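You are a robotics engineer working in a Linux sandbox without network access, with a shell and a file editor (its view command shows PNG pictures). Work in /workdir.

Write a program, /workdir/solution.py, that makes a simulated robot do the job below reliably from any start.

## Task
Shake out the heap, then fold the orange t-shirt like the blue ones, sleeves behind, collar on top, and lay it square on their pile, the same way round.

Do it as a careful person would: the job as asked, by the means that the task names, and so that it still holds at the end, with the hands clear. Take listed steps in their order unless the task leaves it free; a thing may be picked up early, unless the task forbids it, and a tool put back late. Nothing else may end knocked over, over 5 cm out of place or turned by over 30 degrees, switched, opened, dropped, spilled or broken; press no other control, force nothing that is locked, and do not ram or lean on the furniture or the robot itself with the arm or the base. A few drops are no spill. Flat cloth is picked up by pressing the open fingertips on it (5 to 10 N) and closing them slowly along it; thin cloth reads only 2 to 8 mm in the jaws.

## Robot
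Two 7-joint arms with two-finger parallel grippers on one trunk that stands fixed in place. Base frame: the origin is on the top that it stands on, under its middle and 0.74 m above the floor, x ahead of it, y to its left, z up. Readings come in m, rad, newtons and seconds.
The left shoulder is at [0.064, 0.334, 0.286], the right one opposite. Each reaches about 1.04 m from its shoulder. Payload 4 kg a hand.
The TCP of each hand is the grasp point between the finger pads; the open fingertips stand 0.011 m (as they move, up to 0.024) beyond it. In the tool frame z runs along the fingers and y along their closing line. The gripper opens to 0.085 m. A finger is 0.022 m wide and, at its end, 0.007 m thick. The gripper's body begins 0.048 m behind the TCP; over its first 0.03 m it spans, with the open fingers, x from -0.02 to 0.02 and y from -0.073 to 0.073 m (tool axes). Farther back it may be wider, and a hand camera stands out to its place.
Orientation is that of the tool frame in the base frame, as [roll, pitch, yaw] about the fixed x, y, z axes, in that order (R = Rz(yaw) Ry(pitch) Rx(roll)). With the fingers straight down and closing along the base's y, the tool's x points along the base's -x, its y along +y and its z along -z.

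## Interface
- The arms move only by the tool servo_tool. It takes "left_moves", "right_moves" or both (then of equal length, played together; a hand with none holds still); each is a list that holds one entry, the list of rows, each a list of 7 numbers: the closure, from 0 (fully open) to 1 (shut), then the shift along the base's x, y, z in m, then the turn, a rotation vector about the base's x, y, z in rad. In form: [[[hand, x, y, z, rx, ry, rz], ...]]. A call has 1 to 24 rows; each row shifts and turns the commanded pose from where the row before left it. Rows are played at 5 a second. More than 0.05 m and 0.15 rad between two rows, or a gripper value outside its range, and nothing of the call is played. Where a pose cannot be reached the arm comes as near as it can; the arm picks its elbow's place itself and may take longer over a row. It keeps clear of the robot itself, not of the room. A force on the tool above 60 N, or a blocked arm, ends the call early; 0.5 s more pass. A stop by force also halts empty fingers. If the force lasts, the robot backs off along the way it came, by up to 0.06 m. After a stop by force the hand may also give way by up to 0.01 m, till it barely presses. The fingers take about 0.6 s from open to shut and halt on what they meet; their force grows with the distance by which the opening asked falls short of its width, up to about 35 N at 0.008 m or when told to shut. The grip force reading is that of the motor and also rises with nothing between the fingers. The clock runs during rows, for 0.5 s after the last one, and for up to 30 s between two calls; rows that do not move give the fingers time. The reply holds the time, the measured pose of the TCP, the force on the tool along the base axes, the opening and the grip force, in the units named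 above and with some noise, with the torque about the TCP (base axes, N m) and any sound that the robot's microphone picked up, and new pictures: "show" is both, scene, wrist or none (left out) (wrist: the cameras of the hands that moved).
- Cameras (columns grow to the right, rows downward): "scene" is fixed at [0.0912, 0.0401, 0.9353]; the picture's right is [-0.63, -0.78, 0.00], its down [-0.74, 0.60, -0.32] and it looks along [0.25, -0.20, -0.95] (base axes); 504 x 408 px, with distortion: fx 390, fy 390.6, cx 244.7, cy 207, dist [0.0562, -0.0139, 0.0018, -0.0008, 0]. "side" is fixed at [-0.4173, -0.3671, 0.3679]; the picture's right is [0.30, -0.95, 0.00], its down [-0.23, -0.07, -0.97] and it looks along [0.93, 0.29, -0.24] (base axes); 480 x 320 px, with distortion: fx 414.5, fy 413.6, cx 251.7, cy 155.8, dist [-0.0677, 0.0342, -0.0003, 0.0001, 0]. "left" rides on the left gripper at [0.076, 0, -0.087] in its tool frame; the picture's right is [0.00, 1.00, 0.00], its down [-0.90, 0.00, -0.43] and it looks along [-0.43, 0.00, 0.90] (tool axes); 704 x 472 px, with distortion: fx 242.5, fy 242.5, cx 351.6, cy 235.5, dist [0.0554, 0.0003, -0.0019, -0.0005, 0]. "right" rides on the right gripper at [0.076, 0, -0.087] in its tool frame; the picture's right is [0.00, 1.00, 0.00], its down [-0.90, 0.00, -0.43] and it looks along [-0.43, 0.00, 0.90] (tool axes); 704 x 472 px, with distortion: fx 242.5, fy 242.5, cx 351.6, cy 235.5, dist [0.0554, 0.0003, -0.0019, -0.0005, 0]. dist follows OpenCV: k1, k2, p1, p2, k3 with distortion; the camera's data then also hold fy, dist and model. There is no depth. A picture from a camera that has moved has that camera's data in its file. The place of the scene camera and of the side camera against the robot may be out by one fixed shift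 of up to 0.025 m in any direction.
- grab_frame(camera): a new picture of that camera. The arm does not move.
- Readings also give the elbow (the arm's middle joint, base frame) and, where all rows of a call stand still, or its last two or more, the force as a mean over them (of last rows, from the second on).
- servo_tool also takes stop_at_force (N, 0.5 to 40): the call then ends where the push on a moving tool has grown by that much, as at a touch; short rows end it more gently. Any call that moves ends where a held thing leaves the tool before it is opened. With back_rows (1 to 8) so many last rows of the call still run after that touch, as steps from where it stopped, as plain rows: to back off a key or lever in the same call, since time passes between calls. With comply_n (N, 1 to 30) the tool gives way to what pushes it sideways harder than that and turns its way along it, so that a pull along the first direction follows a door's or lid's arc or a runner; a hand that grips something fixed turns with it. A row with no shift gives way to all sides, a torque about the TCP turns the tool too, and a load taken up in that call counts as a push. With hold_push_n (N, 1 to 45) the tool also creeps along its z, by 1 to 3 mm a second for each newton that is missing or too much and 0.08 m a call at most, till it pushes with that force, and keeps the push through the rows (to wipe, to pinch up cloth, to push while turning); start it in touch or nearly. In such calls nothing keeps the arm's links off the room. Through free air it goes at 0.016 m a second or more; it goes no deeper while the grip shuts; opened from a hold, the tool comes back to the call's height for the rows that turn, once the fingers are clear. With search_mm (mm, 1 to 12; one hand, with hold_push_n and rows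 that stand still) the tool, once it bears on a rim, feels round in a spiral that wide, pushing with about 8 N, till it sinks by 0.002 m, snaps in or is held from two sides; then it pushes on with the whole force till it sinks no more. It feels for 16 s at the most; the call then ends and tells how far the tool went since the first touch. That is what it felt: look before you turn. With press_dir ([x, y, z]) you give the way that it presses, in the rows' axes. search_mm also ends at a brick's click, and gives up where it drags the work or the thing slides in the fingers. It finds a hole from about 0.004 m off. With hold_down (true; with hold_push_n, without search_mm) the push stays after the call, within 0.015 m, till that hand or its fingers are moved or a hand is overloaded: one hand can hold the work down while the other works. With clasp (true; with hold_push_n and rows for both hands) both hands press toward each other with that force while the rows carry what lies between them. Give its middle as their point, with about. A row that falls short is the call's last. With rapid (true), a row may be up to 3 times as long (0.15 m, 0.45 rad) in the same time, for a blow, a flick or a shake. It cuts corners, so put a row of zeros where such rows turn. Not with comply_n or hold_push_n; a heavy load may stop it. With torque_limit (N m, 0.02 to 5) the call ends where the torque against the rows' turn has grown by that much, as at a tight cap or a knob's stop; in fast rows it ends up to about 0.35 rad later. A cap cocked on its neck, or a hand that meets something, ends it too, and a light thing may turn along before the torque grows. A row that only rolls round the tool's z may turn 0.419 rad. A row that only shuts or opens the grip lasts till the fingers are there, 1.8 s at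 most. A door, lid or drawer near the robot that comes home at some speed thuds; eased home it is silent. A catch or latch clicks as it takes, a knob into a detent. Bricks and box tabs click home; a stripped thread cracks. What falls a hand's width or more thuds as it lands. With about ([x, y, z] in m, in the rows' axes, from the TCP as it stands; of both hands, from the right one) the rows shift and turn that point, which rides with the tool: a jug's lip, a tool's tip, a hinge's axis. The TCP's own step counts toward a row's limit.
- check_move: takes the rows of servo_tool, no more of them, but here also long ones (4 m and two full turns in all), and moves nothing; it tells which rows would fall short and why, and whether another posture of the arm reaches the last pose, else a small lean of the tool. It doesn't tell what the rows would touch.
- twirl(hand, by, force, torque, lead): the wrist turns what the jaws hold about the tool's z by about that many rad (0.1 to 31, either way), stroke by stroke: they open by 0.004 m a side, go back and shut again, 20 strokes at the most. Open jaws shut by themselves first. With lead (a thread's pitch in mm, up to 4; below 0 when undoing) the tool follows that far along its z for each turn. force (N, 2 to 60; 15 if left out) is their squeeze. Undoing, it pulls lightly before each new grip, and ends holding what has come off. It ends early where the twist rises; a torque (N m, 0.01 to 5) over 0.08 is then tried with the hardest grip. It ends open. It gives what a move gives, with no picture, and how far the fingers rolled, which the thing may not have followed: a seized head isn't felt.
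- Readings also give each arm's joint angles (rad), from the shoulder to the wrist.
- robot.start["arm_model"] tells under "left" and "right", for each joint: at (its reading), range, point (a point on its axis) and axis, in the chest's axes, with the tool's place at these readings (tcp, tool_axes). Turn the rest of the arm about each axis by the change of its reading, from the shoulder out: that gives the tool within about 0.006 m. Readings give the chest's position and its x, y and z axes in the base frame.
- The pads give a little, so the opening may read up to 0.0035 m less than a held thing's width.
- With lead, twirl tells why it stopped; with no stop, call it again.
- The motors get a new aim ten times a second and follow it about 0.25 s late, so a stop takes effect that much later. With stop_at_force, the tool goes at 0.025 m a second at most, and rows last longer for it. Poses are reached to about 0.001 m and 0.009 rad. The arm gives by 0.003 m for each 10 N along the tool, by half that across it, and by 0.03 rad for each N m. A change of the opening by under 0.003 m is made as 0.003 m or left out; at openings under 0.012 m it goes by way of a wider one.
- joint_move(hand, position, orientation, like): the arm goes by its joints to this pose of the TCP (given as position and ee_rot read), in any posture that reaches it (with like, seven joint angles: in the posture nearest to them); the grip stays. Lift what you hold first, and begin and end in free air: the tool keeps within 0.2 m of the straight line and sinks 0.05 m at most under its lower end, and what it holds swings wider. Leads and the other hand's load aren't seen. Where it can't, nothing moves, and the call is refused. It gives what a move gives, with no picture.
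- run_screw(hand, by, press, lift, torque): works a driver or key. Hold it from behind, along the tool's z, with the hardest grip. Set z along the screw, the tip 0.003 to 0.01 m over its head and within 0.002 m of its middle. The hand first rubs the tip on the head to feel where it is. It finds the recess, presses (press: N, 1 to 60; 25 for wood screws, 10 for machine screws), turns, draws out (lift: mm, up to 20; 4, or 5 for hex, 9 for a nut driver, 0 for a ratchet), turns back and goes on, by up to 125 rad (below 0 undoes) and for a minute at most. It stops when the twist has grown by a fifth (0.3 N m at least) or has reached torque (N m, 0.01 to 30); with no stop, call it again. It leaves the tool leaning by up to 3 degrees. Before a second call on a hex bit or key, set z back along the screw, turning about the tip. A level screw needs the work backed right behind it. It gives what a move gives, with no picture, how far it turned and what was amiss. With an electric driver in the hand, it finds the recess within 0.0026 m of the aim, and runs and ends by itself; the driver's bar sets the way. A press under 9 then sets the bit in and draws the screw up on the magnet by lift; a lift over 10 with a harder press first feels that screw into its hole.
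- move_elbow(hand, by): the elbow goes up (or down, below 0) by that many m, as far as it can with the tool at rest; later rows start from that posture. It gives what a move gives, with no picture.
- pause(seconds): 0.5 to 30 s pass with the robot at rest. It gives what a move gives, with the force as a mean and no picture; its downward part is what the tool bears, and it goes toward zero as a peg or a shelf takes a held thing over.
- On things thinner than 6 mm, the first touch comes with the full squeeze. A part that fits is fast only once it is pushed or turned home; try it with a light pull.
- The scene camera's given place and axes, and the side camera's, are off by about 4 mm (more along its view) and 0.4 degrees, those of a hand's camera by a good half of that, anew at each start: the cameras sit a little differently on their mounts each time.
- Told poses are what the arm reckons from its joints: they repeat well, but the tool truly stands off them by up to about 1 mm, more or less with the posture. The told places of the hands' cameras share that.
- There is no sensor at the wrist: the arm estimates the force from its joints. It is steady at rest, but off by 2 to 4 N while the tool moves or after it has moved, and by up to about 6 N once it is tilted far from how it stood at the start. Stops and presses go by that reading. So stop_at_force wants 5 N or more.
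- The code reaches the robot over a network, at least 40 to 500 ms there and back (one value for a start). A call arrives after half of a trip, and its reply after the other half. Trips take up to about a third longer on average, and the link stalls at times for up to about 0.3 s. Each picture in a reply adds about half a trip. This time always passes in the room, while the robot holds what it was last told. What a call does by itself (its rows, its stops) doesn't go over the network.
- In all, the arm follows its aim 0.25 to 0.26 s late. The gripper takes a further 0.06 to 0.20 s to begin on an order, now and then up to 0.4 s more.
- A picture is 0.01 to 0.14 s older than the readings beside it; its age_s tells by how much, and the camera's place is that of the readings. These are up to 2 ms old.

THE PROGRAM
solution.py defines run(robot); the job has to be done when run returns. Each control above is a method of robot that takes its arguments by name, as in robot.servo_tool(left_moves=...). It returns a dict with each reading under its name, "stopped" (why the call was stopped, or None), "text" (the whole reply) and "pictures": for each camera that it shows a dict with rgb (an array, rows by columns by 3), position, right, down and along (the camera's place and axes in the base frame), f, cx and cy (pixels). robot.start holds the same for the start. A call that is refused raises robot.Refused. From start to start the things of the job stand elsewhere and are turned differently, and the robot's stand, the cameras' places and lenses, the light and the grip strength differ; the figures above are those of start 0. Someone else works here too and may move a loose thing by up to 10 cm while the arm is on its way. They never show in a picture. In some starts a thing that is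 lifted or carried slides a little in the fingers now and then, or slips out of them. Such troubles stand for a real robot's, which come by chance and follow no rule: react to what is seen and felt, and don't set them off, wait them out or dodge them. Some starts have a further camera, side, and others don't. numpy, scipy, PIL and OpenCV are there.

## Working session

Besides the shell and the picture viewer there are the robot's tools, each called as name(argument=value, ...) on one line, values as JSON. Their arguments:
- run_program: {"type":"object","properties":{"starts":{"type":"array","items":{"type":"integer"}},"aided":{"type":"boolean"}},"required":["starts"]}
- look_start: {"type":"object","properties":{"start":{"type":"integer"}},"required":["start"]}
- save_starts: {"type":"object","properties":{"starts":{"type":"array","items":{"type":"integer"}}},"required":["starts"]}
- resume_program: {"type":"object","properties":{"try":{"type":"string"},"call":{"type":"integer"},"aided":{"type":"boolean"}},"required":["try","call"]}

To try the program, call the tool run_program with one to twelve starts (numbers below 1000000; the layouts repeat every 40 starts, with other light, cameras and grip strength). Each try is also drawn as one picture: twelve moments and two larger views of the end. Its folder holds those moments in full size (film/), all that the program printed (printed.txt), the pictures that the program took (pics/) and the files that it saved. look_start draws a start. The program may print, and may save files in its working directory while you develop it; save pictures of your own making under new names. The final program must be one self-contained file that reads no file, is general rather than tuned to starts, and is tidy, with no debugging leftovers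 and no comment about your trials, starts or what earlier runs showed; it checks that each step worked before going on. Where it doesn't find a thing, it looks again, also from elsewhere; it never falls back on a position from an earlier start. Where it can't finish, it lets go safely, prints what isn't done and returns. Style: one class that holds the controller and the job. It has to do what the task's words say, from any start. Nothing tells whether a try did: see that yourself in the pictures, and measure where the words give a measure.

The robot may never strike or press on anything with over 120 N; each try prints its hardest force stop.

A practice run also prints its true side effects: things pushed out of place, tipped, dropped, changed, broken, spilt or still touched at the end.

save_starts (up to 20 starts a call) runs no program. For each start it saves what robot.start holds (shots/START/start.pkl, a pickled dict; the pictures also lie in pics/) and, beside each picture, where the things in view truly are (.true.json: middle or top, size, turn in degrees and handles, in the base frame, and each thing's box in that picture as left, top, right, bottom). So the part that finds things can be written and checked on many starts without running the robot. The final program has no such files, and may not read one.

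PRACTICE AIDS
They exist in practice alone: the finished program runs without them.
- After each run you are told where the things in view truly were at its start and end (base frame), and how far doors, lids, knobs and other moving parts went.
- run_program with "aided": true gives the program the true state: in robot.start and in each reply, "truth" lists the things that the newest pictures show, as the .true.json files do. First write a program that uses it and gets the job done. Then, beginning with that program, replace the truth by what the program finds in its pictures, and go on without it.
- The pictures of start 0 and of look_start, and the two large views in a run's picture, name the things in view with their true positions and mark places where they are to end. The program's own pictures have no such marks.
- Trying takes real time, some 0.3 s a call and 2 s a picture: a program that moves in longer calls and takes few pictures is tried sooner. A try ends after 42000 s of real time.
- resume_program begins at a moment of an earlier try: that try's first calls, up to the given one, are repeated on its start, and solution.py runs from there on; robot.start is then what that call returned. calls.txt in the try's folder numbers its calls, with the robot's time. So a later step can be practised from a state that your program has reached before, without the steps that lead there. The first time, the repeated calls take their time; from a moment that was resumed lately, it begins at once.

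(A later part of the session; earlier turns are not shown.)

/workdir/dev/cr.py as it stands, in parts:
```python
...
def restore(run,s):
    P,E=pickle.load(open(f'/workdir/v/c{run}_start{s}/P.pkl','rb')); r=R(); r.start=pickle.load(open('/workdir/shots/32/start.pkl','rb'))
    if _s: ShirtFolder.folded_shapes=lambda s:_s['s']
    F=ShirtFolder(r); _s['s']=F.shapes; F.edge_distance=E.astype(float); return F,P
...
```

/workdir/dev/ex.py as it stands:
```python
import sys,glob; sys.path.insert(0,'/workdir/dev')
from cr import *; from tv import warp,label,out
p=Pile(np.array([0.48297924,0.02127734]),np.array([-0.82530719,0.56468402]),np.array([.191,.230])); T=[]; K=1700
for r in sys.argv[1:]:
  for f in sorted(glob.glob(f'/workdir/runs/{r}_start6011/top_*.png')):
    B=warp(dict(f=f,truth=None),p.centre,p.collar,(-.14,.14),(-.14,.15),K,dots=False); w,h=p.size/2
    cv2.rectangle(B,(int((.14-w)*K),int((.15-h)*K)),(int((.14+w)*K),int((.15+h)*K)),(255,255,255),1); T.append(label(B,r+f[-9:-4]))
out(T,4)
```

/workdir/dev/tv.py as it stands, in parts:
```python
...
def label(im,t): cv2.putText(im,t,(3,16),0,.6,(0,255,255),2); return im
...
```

```bash
cd /workdir/dev; cat p/4_plan.py p/5_hand.py
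```

```text
    # Planning

    def footing(self, points):
        """A penalty for fingertips at the table's edge, at the pile's edge or by the stand."""
        from_pile = self.pile_distance(points)
        return (excess(0.008 - lookup(self.edge_distance, points), 0.005)
                + excess(np.minimum(0.02 - from_pile, from_pile + 0.018), 0.002)
                + excess(0.07 - lookup(UPRIGHT_DISTANCE, points), 0.005))

    def clutter(self, points):
        """A penalty for cloth that would not lie on free table, a slight one if only just."""
        gaps = np.array([lookup(self.edge_distance, points), points[..., 0] + 0.04,
                         np.maximum(self.pile_distance(points), -0.05),
                         1.5 * (lookup(UPRIGHT_DISTANCE, points) - 0.058)])
        return (excess(0.018 - gaps, 0.012) + excess(0.11 - gaps, 0.09)).sum(0)

    @staticmethod
    def sweep(spot, grasps):
        """From the point of a pinch to the middle of the open jaws."""
        across = left_of(towards(grasps[..., YAW]))
        outward = np.sign(across @ towards(spot.out))[..., None] * across
        return outward * spot.at_edge * spot.gap / 2

    def grasps(self, hand, spot):
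        """Poses in which a hand can end a pinch, the best few either way round, and costs."""
        turn, tilt, shift, flip = np.array(list(itertools.product(
            np.linspace(-1, 1, 7) * (0.39 if spot.at_edge else 0.9), np.linspace(-0.48, 0.48, 9),
            np.arange(0, spot.leeway + 0.001, 0.013), (0, np.pi)))).T
        arm = heading(spot.point - SHOULDER[hand][XY])
        yaw = arm + wrap(spot.out + spot.at_edge * np.pi / 2 + turn + flip - arm)
        points = spot.point - shift[:, None] * towards(spot.out)
        lean = towards(yaw) * tilt[:, None]
        z = self.ground(points) + 0.0255 * np.cos(tilt) + 0.008 * abs(tilt) - 0.0012 * spot.at_edge
        poses = moved(np.zeros((len(yaw), 7)), points + 0.022 * lean, z, yaw, lean)
        middle, jaw = points + self.sweep(spot, poses), left_of(towards(yaw)) * spot.gap / 2
        costs = (self.strain(hand, poses) + 12 * tilt ** 2 + (shift / 0.012) ** 2
                 + (15 if spot.at_edge else 3) * turn ** 2
                 + self.footing(middle + jaw) + self.footing(middle - jaw)
                 + 200 * (self.ground(middle + jaw) != self.ground(middle - jaw)))
        best = [np.argsort(np.where(flip == way, costs, np.inf))[:16] for way in (0, np.pi)]
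        return [(poses[chosen], costs[chosen]) for chosen in best]

    def grasp_choices(self, spots):
        """The best grasps of the hands on their spots, for each way round of the hands."""
        options = [self.grasps(hand, spots[hand]) if hand in spots
                   else [(self.parked(hand)[None], np.zeros(1))] for hand in HANDS]
        for (left, left_costs), (right, right_costs) in itertools.product(*options):
            costs = left_costs[:, None] + right_costs + self.crowding(left, right)
            first, second = np.unravel_index(costs.argmin(), costs.shape)
            yield costs.min(), {"left": left[first], "right": right[second]}

    def plan(self, spots, choices, ways):
        """Choose hands and grasps for spots, and the best of some choices of what follows.

        `choices(hands)` lists costs and choices; `ways(spots, grasps, choice)` gives the
        hands' ways for one of them.
        """
        options = []
        for hands in itertools.permutations(HANDS, len(spots)):
            taken = dict(zip(hands, spots))
            options += [(cost + extra, taken, grasps, choice)
                        for cost, grasps in self.grasp_choices(taken)
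                        for extra, choice in choices(hands)]
        best = Plan(IMPOSSIBLE, None, None, None)
        for cost, taken, grasps, choice in sorted(options, key=lambda option: option[0])[:40]:
            if cost < best.cost - 0.5:
                cost += self.route(ways(taken, grasps, choice), grasps)[0]
                if cost < best.cost:
                    best = Plan(cost, taken, grasps, choice)
        return best

    def rate_lays(self, hold, hands):
        """Lays all over the table with rough costs: of the room, of later pinches, of the lay."""
        ends = GRID[::8, ::8][(self.edge_distance[::8, ::8] > 0.02) & (GRID[::8, ::8, 0] > 0.04)]
        index, angle, sides = (part.ravel() for part in np.meshgrid(
            np.arange(len(ends)), np.radians(np.arange(0, 360, 7.5)), np.arange(len(hold.sides))))
        side, room = np.array(hold.sides, float)[sides].T
        end, drag = ends[index], towards(angle)

        def at(x, y):
            return place(end, drag, np.c_[x * side, np.full(len(side), y)])

        def reach(level, places):
            cost = sum(lookup(self.ease[hand][level], places[hand]) for hand in places)
            if level == 0:
                cost += sum(np.minimum(self.footing(point), 30) for point in places.values())
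            return cost + (tangle(places["left"], places["right"]) if len(places) == 2 else 0)

        clutter = self.clutter(GRID)
        for half, front, rear, weight in hold.boxes:
            for x, y in itertools.product(np.linspace(-half, half, int(half / 0.025) + 2),
                                          np.linspace(front, rear, int((front - rear) / 0.05) + 2)):
                room += weight * lookup(clutter, at(x, y))
            keep = room < room.min() + 60
            end, drag, side, room = end[keep], drag[keep], side[keep], room[keep]
        for upright in UPRIGHTS:
            x, y = local(end, drag, upright).T
            clearance = np.max([abs(x) - hold.span / 2 - 0.01, y - 0.065, -y - hold.drop], 0)
            room += excess(-clearance, 0.006)
        later = sum(np.min([reach(0, dict(zip(order, (at(*pair.first), at(*pair.second)))))
                            for order in ORDERS[:2 - pair.handed]], 0) for pair in hold.pairs)
        effort = sum(reach(level, {hand: at(x * hold.span, -back)
                                   for hand, x in zip(hands, (-0.5, 0.5))}) / 2
                     for level, back in ((2, hold.drop + 0.02), (1, hold.drop / 2), (0, 0)))
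        return Lay(end, drag, side), room, later, effort

    def later_cost(self, hold, lay):
        """The cost of the pinches that follow a lay, if the shirt lands a little askew."""
        total = 0
        for drag in towards(heading(lay.drag) + np.array([-0.06, 0.06])):
            if hold == BY_THE_HEM:
                flat = Flat(lay.end + 0.02 * drag, -drag, 1)
                total += sum(min(50, cost) for cost in self.fold_costs(place(*flat[:2], RIM), flat))
                continue
            for pair in hold.pairs:
                points = np.array(pair[:2])
                outs = [pair.out] * 2 if pair.out else points - points.mean(0)
                points, outs = (place(0, drag, np.multiply(part, (lay.side, 1)))
                                for part in (points, outs))
                spots = [Spot(lay.end + point, heading(out), bool(pair.out), 0.045)
                         for point, out in zip(points, outs)]
                total += min(50, *(cost for order in ORDERS[:2 - pair.handed]
                                   for cost, _ in self.grasp_choices(dict(zip(order, spots)))))
        return total / 2

    def lay_places(self, hold, hands):
        """The best few lays with their costs, the first hand holding the first point."""
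        if (hold, hands) not in self.places:
            lays, room, later, effort = self.rate_lays(hold, hands)

            def unlike(index):
                return (norm(lays.end - lays.end[index], axis=1) + abs(lays.side - lays.side[index])
                        + 0.2 * norm(lays.drag - lays.drag[index], axis=1))

            rough, exact = room + later + effort, np.full(len(room), np.inf)
            for count in range(30):
                best = rough.argmin()
                if rough[best] > exact.min() + 12 - count:
                    break
                exact[best] = room[best] + effort[best] + self.later_cost(
                    hold, Lay(*(part[best] for part in lays)))
                rough[unlike(best) < 0.025 + 0.03 * (exact[best] < rough[best] + 6)] = np.inf
            self.places[hold, hands] = [
                (exact[index] - effort[index], Lay(*(part[index] for part in lays)))
                for index in np.argsort(exact)[:7] if np.isfinite(exact[index])]
        return self.places[hold, hands]

    @staticmethod
    def hang_poses(spots, grasps, lay, span, splay, path):
        """Poses along a lay, whose path lists the distance back, the height and the pitch.

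        The hands turn so that what they hold points outward, and ahead by `splay`; without
        it they turn with the line between them. A wrist near its stop gives up some of that.
        """
        back, z, pitch = np.array(path).T
        give = np.inf if len(spots) == 1 else 0.15 if splay is None else 0.8
        ways = {}
        for hand, x in zip(spots, (-lay.side, lay.side)):
            grasp = grasps[hand]
            points = place(lay.end, lay.drag, np.c_[np.full(len(back), x * span / 2), -back])
            if len(spots) == 2:
                line = SIDE[hand] * (grasp[XY] - grasps[OTHER[hand]][XY])
                turn = bearing(-x * SIDE[hand] * left_of(lay.drag)) - bearing(line)
            else:
                turn = np.diff(heading(np.array([grasp[XY], lay.end]) - SHOULDER[hand][XY]))[0]
            if splay is not None:
                out = heading(lay.drag) - x * (np.pi / 2 - splay)
                turn += np.clip(wrap(out - spots[hand].out - turn), -1.2, 1.2)
            arm = heading(points - SHOULDER[hand][XY])
            yaw = grasp[YAW] + turn
            yaw += np.clip(np.clip(yaw - arm, 0.35 - YAW_RANGE, YAW_RANGE - 0.35) + arm - yaw,
                           -give, give)
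            ways[hand] = moved(np.zeros((len(back), 7)), points, z, yaw, pitch[:, None] * lay.drag)
        return ways

    @staticmethod
    def carry(starts, goals):
        """Ways that lift what the hands hold and turn it about its middle to new poses."""
        shares, rises = np.array([(0, 0.1, 0.3, 0.55, 0.8, 1), (0.12, 0.5, 0.85, 1, 1, 1)])
        middles = np.array([np.mean([poses[hand][XY] for hand in goals], 0)
                            for poses in (starts, goals)])
        ways = {}
        for hand, goal in goals.items():
            start = starts[hand]
            arms = SIDE[hand] * (np.array([start[XY], goal[XY]]) - middles)
            arms = (np.interp(shares, (0, 1), norm(arms, axis=1))[:, None]
                    * towards(np.interp(shares, (0, 1), bearing(arms))))
            ways[hand] = moved(start + shares[:, None] * (goal - start),
                               middles[0] + shares[:, None] * (middles[1] - middles[0])
                               + SIDE[hand] * arms, start[Z] + rises * (goal[Z] - start[Z]))
        return ways

    # Handling the cloth

    def approach(self, goals):
        """Bring hands over their goals, squaring the arms while the hands are still apart."""
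        poses = {hand: self.parked(hand) for hand in HANDS}
        for hand, goal in goals.items():
            aside = (0, 0.05 * SIDE[hand] * (len(goals) - 1))
            poses[hand] = moved(goal, goal[XY] + aside, 0.19)
        self.travel(poses, fixed_end=False)
        for hand in goals:
            self.square_arm(hand)
        self.move({hand: [moved(goal, z=goal[Z] + 0.1)] for hand, goal in goals.items()})

    def touch_down(self, goals):
        """Lower open hands to their goals, or till they bear on something."""
        goals = dict(goals)
        while goals and self.play({hand: [goal] for hand, goal in goals.items()},
                                  step=0.02, stop_at_force=12):
            del goals[max(goals, key=lambda hand: self.reading[hand + "_force"][2])]

    def pinch(self, cloth, plan):
        """Press the open fingertips on the cloth and close them along it."""
        if plan.spots is None:
            raise Setback("the shirt lies out of reach")
        spots, grasps = dict(plan.spots), dict(plan.grasps)
        for attempt in range(3):
            starts = {}
            for hand, spot in spots.items():
                grasp = grasps[hand]
                rise = (fingertip(spot.gap) + 0.002 - 0.0255) * np.cos(norm(grasp[LEAN]))
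                starts[hand] = moved(grasp, grasp[XY] + self.sweep(spot, grasp), grasp[Z] + rise,
                                     gap=spot.gap)
            if attempt == 0:
                self.approach(starts)
                if not all(self.still_there(cloth, hand, spots[hand].point) for hand in spots):
                    if area(self.look(cloth.outline).mask ^ cloth.mask) > 0.25 * area(cloth.mask):
                        self.last = None
                        raise Setback("the shirt has been moved")
                    self.approach(starts)
            self.move({hand: [moved(start, z=start[Z] + 0.045)] for hand, start in starts.items()})
            self.last = None
            self.touch_down(starts)
            self.move({hand: self.closing(starts[hand], grasps[hand], self.at[hand][Z])
                       for hand in spots})
            spots = {hand: spot._replace(gap=spot.gap + 0.012)
                     for hand, spot in spots.items() if not self.holds(hand)}
            if not spots:
                return
            self.move({hand: [moved(self.at[hand], z=self.at[hand][Z] + rise, gap=spot.gap)
                              for rise in (0.01, 0.02, 0.045)] for hand, spot in spots.items()})
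            for hand, spot in spots.items():
                grasps[hand] = moved(grasps[hand], grasps[hand][XY] - 0.01 * towards(spot.out))
        raise Setback("the fingers found no cloth")

    @staticmethod
    def closing(start, grasp, z):
        """The way of a pinch. The hand rises as the closing fingers grow longer.

        It sways a little, because rows that only work the grip last much longer.
        """
        shares = np.array([0.2, 0.4, 0.6, 0.8, 1, 1, 1])
        way = start + shares[:, None] * (grasp - start)
        way[:5, XY] += 0.0008 * np.outer((-1, 1, -1, 1, -1), towards(grasp[YAW]))
        return moved(way, z=z + np.sqrt(shares) * (grasp[Z] - start[Z]))

    def release(self, aways, gap=0.036, loosen=0.0):
        """Open hands a little and draw them off the cloth, each by its own way.

        As they rise they close in by `loosen`, in case the hem lies taut round a finger of each.
        """
        steps = ((0.1, 0, 0.0015, 1 / 3), (0.2, 0, 0.003, 2 / 3), (0.3, 0, 0.0045, 1),
                 (0.5, 0, 0.01, 1), (0.75, 0, 0.017, 1), (1, 0.3, 0.035, 1), (1, 1, 0.06, 1),
                 (1, 1, 0.1, 1))
        middle = np.mean([self.at[hand][XY] for hand in aways], 0)
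        ways = {}
        for hand, away in aways.items():
            here = self.at[hand]
            inward = loosen * unit(middle - here[XY])
            ways[hand] = [moved(here, here[XY] + off * away + closer * inward, here[Z] + rise,
                                gap=opening * gap) for off, closer, rise, opening in steps]
        self.play(self.route(ways)[1])

    def smooth_out(self, hands, stroke):
        """Open hands and stroke out the creases that they have pinched."""
        steps = ((0, 0.001, 0.011), (0.02, 0.002, 0.022), (0.04, 0.002, 0.022),
                 (0.33, 0.002, 0.022), (0.66, 0.002, 0.022), (1, 0.004, 0.022),
                 (1.2, 0.02, 0.03), (1.3, 0.06, 0.04), (1.3, 0.1, 0.04))
        self.play(self.route({
            hand: [moved(self.at[hand], self.at[hand][XY] + share * stroke, self.at[hand][Z] + rise,
                         gap=gap) for share, rise, gap in steps] for hand in hands})[1])

    def follow(self, ways, step=0.047):
        """Take what the hands hold along their ways, and over the pile where they cross it."""
        ways = subdivided(self.at, self.route(ways)[1], step, 0.14)
        for way in ways.values():
            distance = self.pile_distance(way[:, XY])
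            floor = np.interp(distance, (0.03, 0.065), (PILE_HEIGHT + 0.032, 0))
            way[:, Z] = np.maximum(way[:, Z], floor)
        self.move(ways)

    def stretch(self, limit):
        """Part the hands till the cloth between them is just taut. Returns their distance."""
        while True:
            line = self.at["left"][XY] - self.at["right"][XY]
            forces = np.subtract(self.reading["right_force"], self.reading["left_force"])
            slack = 3.5 - forces[XY] @ unit(line) / 2
            widen = min(0.012 if slack > 0 else slack / 600, limit - norm(line))
            if abs(widen) > 0.003:
                self.move({hand: [moved(here, here[XY] + SIDE[hand] * unit(line) * widen / 2)]
                           for hand, here in self.at.items()})
            if widen < 0.012:
                return norm(self.at["left"][XY] - self.at["right"][XY])

    def shake(self, hands):
        z = self.at[hands[0]][Z]
        top = np.clip(0.5, z, z + 0.05)
        self.move({hand: [moved(self.at[hand], z=height)
                          for height in (top, top - 0.11, top, top - 0.11, z)] for hand in hands},
                  step=0.13)

    @staticmethod
    def drag_path(drop):
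        return [(drop + 0.02, drop + 0.08, 0), (drop - 0.08, drop - 0.03, 0),
                (drop / 2 - 0.02, drop / 2 + 0.015, 0.1), (0.04, 0.06, 0.3), (0, 0.032, 0.3)]

    def plan_lay(self, hold, spots):
        def ways(spots, grasps, lay):
            down = self.hang_poses(spots, grasps, lay, hold.span, hold.splay,
                                   self.drag_path(hold.drop))
            up = self.carry(grasps, {hand: way[0] for hand, way in down.items()})
            return {hand: np.vstack([up[hand][1::2], down[hand][1:]]) for hand in spots}

        def choices(hands):
            return [(cost + 6 * sum(laid.lay is lay for laid in self.lays), lay)
                    for cost, lay in self.lay_places(hold, hands)]

        return self.plan(spots, choices, ways)

    def lay(self, cloth, hold, plan):
        """Pick the shirt up, shake it out and drag it down. Returns it as it then lies."""
        self.lays.append(Laid(hold, plan.choice))
        self.missed += [spot.point for spot in plan.spots.values()]
        self.pinch(cloth, plan)
        self.missed.clear()
        hands, lay, path = list(plan.spots), plan.choice, self.drag_path(hold.drop)
        span = min(norm(self.at[hands[0]][XY] - self.at[hands[-1]][XY]), hold.span)
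        hung = self.hang_poses(plan.spots, plan.grasps, lay, span, hold.splay, path)
        self.follow(self.carry(self.at, {hand: way[0] for hand, way in hung.items()}))
        self.raise_elbows()
        if len(hands) == 2:
            span = self.stretch(hold.span)
        self.shake(hands)
        down = self.hang_poses(plan.spots, plan.grasps, lay, span, hold.splay, path[1:])
        inward = {hand: 0.005 * unit(lay.end - way[-1, XY]) for hand, way in down.items()}
        for hand in hands:
            down[hand][-1, XY] += inward[hand]
        self.follow(down)
        self.release({hand: 0.014 * lay.drag + 1.5 * inward[hand] for hand in hands},
                     loosen=0.02 * (span > 0.2))
        self.last = self.lays[-1]
        return self.look(place(lay.end, lay.drag, [
            (x, y) for x in (-hold.span / 2, hold.span / 2) for y in (0.02, -hold.drop)]))

    def let_go(self, lay_out=True):
        """Bring down whatever the hands still hold, and open them."""
        hands = [hand for hand in HANDS if self.holds(hand)]
        empty = [hand for hand in HANDS if hand not in hands]
        if empty:
            self.play({hand: [moved(self.at[hand], z=self.at[hand][Z] + rise, gap=0.05)
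                              for rise in (0.01, 0.02, 0.05)] for hand in empty})
        if hands:
            if lay_out and len(hands) == 1 and self.at[hands[0]][Z] > 0.09:
                self.attempt(self.drag_down, hands[0])
            places = np.array([self.at[hand][XY] for hand in hands])
            z = 0.04 + PILE_HEIGHT * (self.pile_distance(places).min() < 0.04)
            self.play(self.route({hand: [moved(self.at[hand], z=z, lean=(0, 0))]
                                  for hand in hands})[1])
            self.release(dict.fromkeys(hands, np.zeros(2)), gap=0.06)

    def drag_down(self, hand):
        """Lay the shirt that hangs from one hand out on free table."""
        self.travel({OTHER[hand]: self.parked(OTHER[hand])})
        lay = self.lay_places(BY_ONE_TIP, (hand,))[0][1]
        way = self.hang_poses({hand: None}, self.at, lay, 0, None,
                              self.drag_path(BY_ONE_TIP.drop))[hand]
        self.follow({hand: np.vstack([self.carry(self.at, {hand: way[0]})[hand], way[1:]])})
        self.centre = lay.end - 0.2 * lay.drag
```

resume_program(try="016_start6011", call=166, aided=true)

```text
start 6011: the program ran to its end; ended at 466 s after 48 calls; force stops 0; side effects: none; picture: runs/019_start6011/film.png
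truly, at the start (base frame, m): orange t-shirt middle [0.191, -0.182, 0.027], its own corners (two of the hem, then the upper outer ends) [[0.197, -0.173, 0.001], [0.145, -0.201, 0.001], [0.11, -0.218, 0.002], [0.273, -0.141, 0.001]], the middle of its top edge [0.085, -0.167, 0.003], 24% lying open; folded blue t-shirt middle [0.48, 0.025, 0.031], turned 56.0 degrees; folded blue t-shirt middle [0.48, 0.027, 0.01], turned 53.0 degrees
truly, at the end (base frame, m): orange t-shirt middle [0.495, 0.005, 0.054], its own corners (two of the hem, then the upper outer ends) [[0.374, 0.003, 0.046], [0.455, 0.086, 0.045], [0.479, 0.027, 0.058], [0.457, 0.011, 0.054]], the middle of its top edge [0.411, 0.07, 0.043], 28% lying open; folded blue t-shirt middle [0.481, 0.024, 0.031], turned 56.0 degrees; folded blue t-shirt middle [0.48, 0.027, 0.01], turned 53.0 degrees
landed [-96  77] [np.float64(0.259), np.float64(0.259)]
laid t 388 off [-3 -2] 0.04 neat False True star [  5 -48]
     orange t [[-63, 82], [26, 63], [-3, -12]]
     folded b [[1, 4]]
     folded b [[3, 5]]
  push left None [-2.2  3.5 17.9] tip 0.0487 [-0. -0.]
  push left None [-4.1  4.  13.5] tip 0.0457 [-0. -0.]
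18(0, -0.018, 0) t 413 off [ -4 -14] 0.06 neat False True star [  7 -65]
     orange t [[-63, 82], [29, 55], [-3, -19]]
     folded b [[0, 3]]
     folded b [[3, 5]]
  push left None [-0.5  2.4 17.7] tip 0.0483 [-0. -0.]
  push left None [-4.7 -6.3 17. ] tip 0.0474 [-0. -0.]
18(0.018, 0, 0) t 438 off [  2 -13] 0.04 neat False True star [ 15 -61]
     orange t [[-62, 82], [47, 57], [4, -18]]
     folded b [[1, 3]]
     folded b [[3, 5]]
  push left None [2.  1.5 7.5] tip 0.0488 [-0.  0.]
  push left None [5.9 4.7 7.5] tip 0.0485 [-0.  0.]
8(-0.018, 0, 0) t 465 off [ -6 -12] 0.06 neat False True star [  2 -60]
     orange t [[-76, 79], [37, 59], [-6, -19]]
     folded b [[1, 3]]
     folded b [[3, 5]]
```

```bash
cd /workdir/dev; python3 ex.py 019
```

```text
(no output)
```

View /workdir/v/a.png

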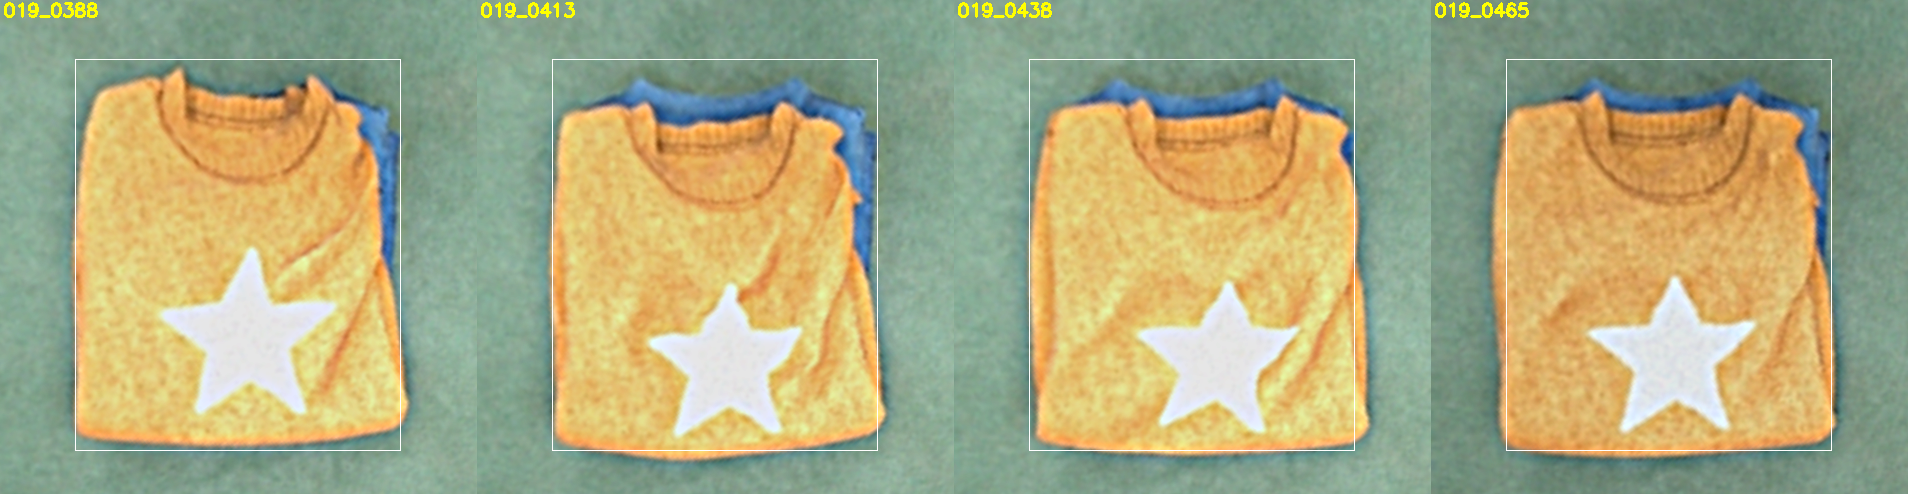

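```bash
cd /workdir/dev; cat c7.py; cat cr.py | head -70; cat x9.py; ls ../runs/016_start6003 | head; grep -n -i -E "reach|stop|short" ../runs/016_start6003/calls.txt | cut -c1-220 | head -30
```

```text
from cr import *; from tv import warp,label,out
import time
T=[]
for s in range(6000,6012):
    F,P=restore('016',s)
    for e in P:
        if e['tag']!='end': continue
        c=cl(F,e); p=e['pile']; t0=time.time(); f=F.fit_pile(c); dt=time.time()-t0; K=1000
        B=warp(e,f.centre,f.collar,(-.14,.14),(-.14,.14),K,dots=False); ok=F.is_neat(c,f)
        w,h=p.size/2; cv2.rectangle(B,(int((.14-w)*K),int((.14-h)*K)),(int((.14+w)*K),int((.14+h)*K)),(255,255,255),1)
        T.append(label(B,f"{s} t{e['t']:.0f} {F.is_neat(c,p)} {ok}"))
        print(s,int(e['t']),F.is_neat(c,p),ok,np.int_(1000*local(p.centre,p.collar,f.centre)),round(wrap(heading(f.collar)-heading(p.collar)),2),*[np.int_(1000*m) for m in F.margins(c,f)],'over',int(1000*outside(f,c.outline).max()),'star',np.int_(1000*local(f.centre,f.collar,GRID[c.star].mean(0))),round(area(F.blue_mask(c.view)&(F.pile_distance(GRID)>.015)),4))
print(dt); out(T,7)
for f in sorted(glob.glob('/tmp/land_*.pkl')):
    V,p,at=pickle.load(open(f,'rb')); F.pile=p; F.view=lambda h,z:V[h]; print(f[10:-4],np.int_(1000*F.landed()),end='; ')
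"""cr.py run [starts]: rebuild the looks of a clean run from its pictures"""
import sys,glob,re,pickle,json,os; sys.path.insert(0,'/workdir/dev')
from core import *; from g2 import load
class R:
    class Refused(Exception): pass
    def grab_frame(s,camera): return {'pictures':{camera:s.pic}}
def hand_pose(p):
    r,d,a=(np.array(p[k]) for k in('right','down','along')); x=-.9025*d-.4305*a; z=-.4305*d+.9025*a
    tcp=np.array(p['position'])-.076*x+.087*z; up=-unit(z); lean=unit(up[XY])*np.arccos(np.clip(up[Z],-1,1))
    return pose(tcp[XY],tcp[Z],heading(Rotation.from_rotvec(np.r_[-left_of(lean),0]).apply(x)),lean)
_s={}
def rebuild(d):
    r=R(); r.start=pickle.load(open('/workdir/shots/32/start.pkl','rb'))
    if _s: ShirtFolder.folded_shapes=lambda s:_s['s']
    F=ShirtFolder(r); _s['s']=F.shapes
    calls=[l.split() for l in open(d+'/calls.txt')]; G=[(int(c[0]),float(c[1])) for c in calls if c[3]=='grab_frame']
    fs=sorted([f for f in glob.glob(d+'/pics/*.png') if '/000_' not in f],key=lambda f:int(os.path.basename(f).split('_')[0])); assert len(fs)==len(G)
    P=[dict(n=n,t=t,raw=f,cam=f.split('_')[-1][:-4],z=json.load(open(f[:-4]+'.json'))['position'][2]) for (n,t),f in zip(G,fs)]
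    def aim(e):
        r.pic=load(e['raw']); F.at={h:F.parked(h) for h in HANDS}
        if e['cam'] in HANDS: F.at[e['cam']]=e['pose']=hand_pose(r.pic)
    views=[]
    for e in P[:3]: aim(e); views.append(F.view(e['cam'],0.)); e['tag']='survey'
    top=F.table_top(views); F.edge_distance=CELL*(ndimage.distance_transform_edt(top)-ndimage.distance_transform_edt(~top))
    o=d.replace('/runs/','/v/c'); os.makedirs(o,exist_ok=True); landed=False
    for i,e in enumerate(P):
        if i<3: continue
        aim(e); z=e['z']; pair=any(abs(k['n']-e['n'])==1 and k['cam']!=e['cam'] for k in P[i-1:i+2])
        near=lambda h:min(abs(z-h+k*.05) for k in range(4))
        if z<.165: e['tag']='over'
        elif z<.27: e['tag']='hover'
        elif pair: e['tag']='landed'; landed=True
        elif near(.48)<near(.55):
            e['tag']='pile'; v=F.view(e['cam'],PILE_HEIGHT-.006); b=F.blue_mask(v); it=iter([e['cam']])
            if area(b)>.003:
                F.hold_camera_over=lambda *a,**k:e['cam']; e['ok']=F.find_pile(GRID[b].mean(0))
        else:
            e['tag']='end' if landed else 'look'; v=F.view(e['cam'],PILE_HEIGHT+.012 if landed else None); landed=False
            m,s=F.shirt_mask(v); e['f']=f"{o}/{e['n']:03d}.png"; cv2.imwrite(e['f'],v.rgb[::-1,::-1,::-1])
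            e['bits']={k:np.packbits(a) for k,a in dict(mask=m,star=s,seen=v.seen,table=v.table,orange=v.orange,blue=v.blue,white=v.white).items()}; e['warmth']=v.warmth.astype('f2')
        e['pile']=F.pile; e['truth']=None
    pickle.dump((P,F.edge_distance.astype('f2')),open(o+'/P.pkl','wb'))
def restore(run,s):
    P,E=pickle.load(open(f'/workdir/v/c{run}_start{s}/P.pkl','rb')); r=R(); r.start=pickle.load(open('/workdir/shots/32/start.pkl','rb'))
    if _s: ShirtFolder.folded_shapes=lambda s:_s['s']
    F=ShirtFolder(r); _s['s']=F.shapes; F.edge_distance=E.astype(float); return F,P
def cl(F,e):
    b={k:np.unpackbits(a).reshape(GRID.shape[:2])>0 for k,a in e['bits'].items()}; m=b['mask']; F.pile=e['pile']; F.reading={**F.reading,'t':e['t']}
    v=View(np.ascontiguousarray(cv2.imread(e['f'])[::-1,::-1,::-1]),e['warmth'].astype(float),b['seen'],b['table'],b['orange'],b['blue'],b['white'])
    return Cloth(m,GRID[m],GRID[m&~ndimage.binary_erosion(m)],b['star'],v)
if __name__=='__main__':
    for s in sys.argv[2].split(','): rebuild(f'/workdir/runs/{sys.argv[1]}_start{s}')
"""mock from a flat shirt"""
import sys,time; sys.path.insert(0,'/workdir/dev')
import mock; from mock import Mock, os, np
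S=int(sys.argv[1])
G={}; exec(open('/workdir/dev/core.py').read()+open('/workdir/dev/dbg.py').read().replace('MOCK = False','MOCK = True'),G)
class Proxy:
    def __init__(s,m): s.m=m; s.start=m.start; s.Refused=m.Refused; s.film=m.film; s.shot=m.shot
    def __getattr__(s,k): return lambda **kw: getattr(s.m,k)(**kw)
d=f'/workdir/runs/mock_start{S}'; os.system(f'rm -rf {d}'); os.makedirs(d); os.chdir(d)
m=Mock(S,bend=.018); t=time.time()
D=G['Dbg']; orig=D.spread
def spread(s):
    if s.lays: raise G['Stop']
    l=s.lay_places(G['BY_THE_HEM'],G['HANDS'])[0][1]; c=l.end-.184*l.drag
    m.flat(c,float(G['heading'](-l.drag)),False); s.centre=c; cloth=s.look(); s.lays.append(G['Laid'](G['BY_THE_HEM'],l))
    flat=s.fit_flat(cloth,-l.drag); side=s.free_side(cloth.points.mean(0),flat.ahead); s.log('is flat',s.is_flat(cloth,flat,side)); s.log(s.fold_costs(cloth.points,flat)); return cloth,flat,side
D.spread=spread
def fs(s,cloth,flat,side):
    s.tag="side"; q=G["local"](flat.hem,flat.ahead,cloth.points); return cloth._replace(points=cloth.points[abs(q[:,0])<.092]),flat
D.fold_sides=fs
sq=D.square_up
def square_up(s):
    s.nudge(s.pile._replace(centre=s.pile.centre+.015)); return sq(s)
D.square_up=square_up
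G["run"](Proxy(m))
open('log.txt','a').write('\n'.join(map(str,m.notes))+f'\nmingap {m.mingap} t {m.t} real {time.time()-t}\n')
calls.txt
film
film.png
pics
printed.txt
solution.py
```

```bash
cd /workdir/dev; python3 - <<'E'
from cr import *
for s in (6003,6001,6006):
    F,P=restore('016',s)
    print(s,' '.join(f"{e['t']:.0f}{e['tag'][0]}" for e in P))
E
head -3 ../runs/016_start6003/calls.txt | cut -c1-300; cat ../runs/016_start600{1,3,6}/printed.txt
```

```text
6003 10s 10s 13s 23p 34l 45h 75l 83h 111l 117h 153l 164h 165h 199l 208h 209h 237l 281h 282h 324l 338h 338h 380l 393h 393h 424l 431h 432h 469l 483h 483h 518l 533l 541h 570l 580h 581h 620l 631h 632h 665l 674h 706l 720h 721h 756l 764h 765h 800l 809h 810h 852l 862h 894l 903h 904h 948l 959l 966h 1000l 1008h 1039l 1052h 1052h 1086l 1095h 1095h 1123l 1136h 1137h 1170l 1181l 1188h 1188h 1228l 1232l 1244h 1244h 1255o 1255o 1260o 1260o 1277l 1287l 1303h 1304h 1328l 1337h 1337h 1348o 1348o 1360l 1368p 1379h 1380o 1399l 1407h 1432l 1452h 1453h 1497l 1503h 1535l 1548h 1548h 1582l 1591h 1592h 1645l 1687h 1687h 1731l 1741h 1741h 1782l 1794h 1795h 1828l
6001 9s 10s 12s 19p 30l 43h 78l 88h 89h 119l 130h 131h 162l 202h 203h 238l 247h 247h 284l 293h 324l 334h 335h 369l 376h 377h 408l 414h 451l 461h 461h 489l 499h 500h 534l 544h 544h 581l 589h 589h 599o 599o 604o 604o 618l 628h 628h 648l 661h 662h 672o 672o 685l 690p 694h 695h 714l 714l 722l 723l 736e 745l 749l 760h 790l 800l 810h 842l 848h 876l 887h 888h 917l 927h 928h 966l 1006h 1007h 1042l 1051h 1051h 1082l 1089h 1089h 1099o 1099o 1104o 1104o 1117l 1130h 1131h 1150l 1162h 1162h 1171o 1172o 1186l 1195p 1203h 1204h 1227l 1228l 1235l 1235l 1242l 1243l 1256e 1265l 1268l 1276h 1308l 1311l 1318h 1349l 1358l 1369h 1398l 1410h 1410h 1441l 1452h 1453h 1479l 1520h 1520h 1557l 1564h 1564h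 1600l 1607h 1607h 1642l 1651h 1651h 1689l 1697h 1724l 1731h 1732h 1765l 1776h 1777h 1803l
6006 11s 12s 15s 22p 34l 42h 71l 88h 89h 121l 131h 131h 162l 201h 202h 245l 256h 257o 292l 306h 307h 353l 366h 367h 378o 379o 384o 384o 396l 409h 410h 431l 442h 443h 453o 454o 469l 480p 490h 490h 513l 514l 522l 523l 531l 532l 546e 550l 555l 567h 603l 610l 623h 657l 671h 672h 704l 710h 738l 746h 747h 783l 794h 794h 836l 879h 880h 918l 930h 931h 942o 942o 947o 948o 959l 973h 973h 1001l 1005l 1014h 1014h 1025o 1025o 1040l 1050p 1059h 1060h 1080l 1081l 1090l 1091l 1099l 1100l 1112e 1118l 1122l 1136h 1166l 1177h 1213l 1220h 1250l 1263h 1264h 1304l 1316h 1317h 1364l 1371l 1380h 1416l 1432h 1433h 1469l 1482h 1483h 1526l 1533l 1542h 1543h 1592l 1605h 1605h 1645l 1686l 1691h 1726l 1740h 1740h 1800l 1807h 1835l
1 2.4 s joint_move
2 8.6 s servo_tool
3 9.5 s servo_tool
The shirt is not neatly folded on the pile: the shirt does not lie flat.
The shirt is not neatly folded on the pile: the shirt does not lie flat.
The shirt is not neatly folded on the pile: the shirt does not lie flat.
```

```bash
cd /workdir/dev; awk '$2>1366 && $2<1402' ../runs/016_start6003/calls.txt; python3 - <<'E'
from cr import *; from tv import warp,label,out
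F,P=restore('016',6003); T=[]
for e in P:
    if e['tag']=='look' and 1320<e['t']<1400:
        T.append(label(cv2.imread(e['f']),f"{e['t']:.0f}"))
    if 1378<e['t']<1381: T.append(label(cv2.resize(cv2.imread(e['raw']),(700,500)),f"{e['t']:.0f}")); print(e['cam'],e['pose'].round(3))
out(T,3)
E
```

```text
593 1366.6 s joint_move
594 1367.5 s servo_tool
595 1367.8 s grab_frame
596 1376.0 s servo_tool
597 1377.0 s servo_tool
598 1378.9 s servo_tool
599 1379.2 s grab_frame
600 1379.8 s grab_frame
601 1383.2 s servo_tool
602 1385.4 s servo_tool
603 1391.9 s servo_tool
604 1397.7 s joint_move
605 1398.7 s servo_tool
606 1398.9 s grab_frame
left [ 0.248 -0.171  0.116  0.275  0.002 -0.001  0.085]
right [ 0.067 -0.192  0.118  2.82  -0.457  0.157  0.085]
```

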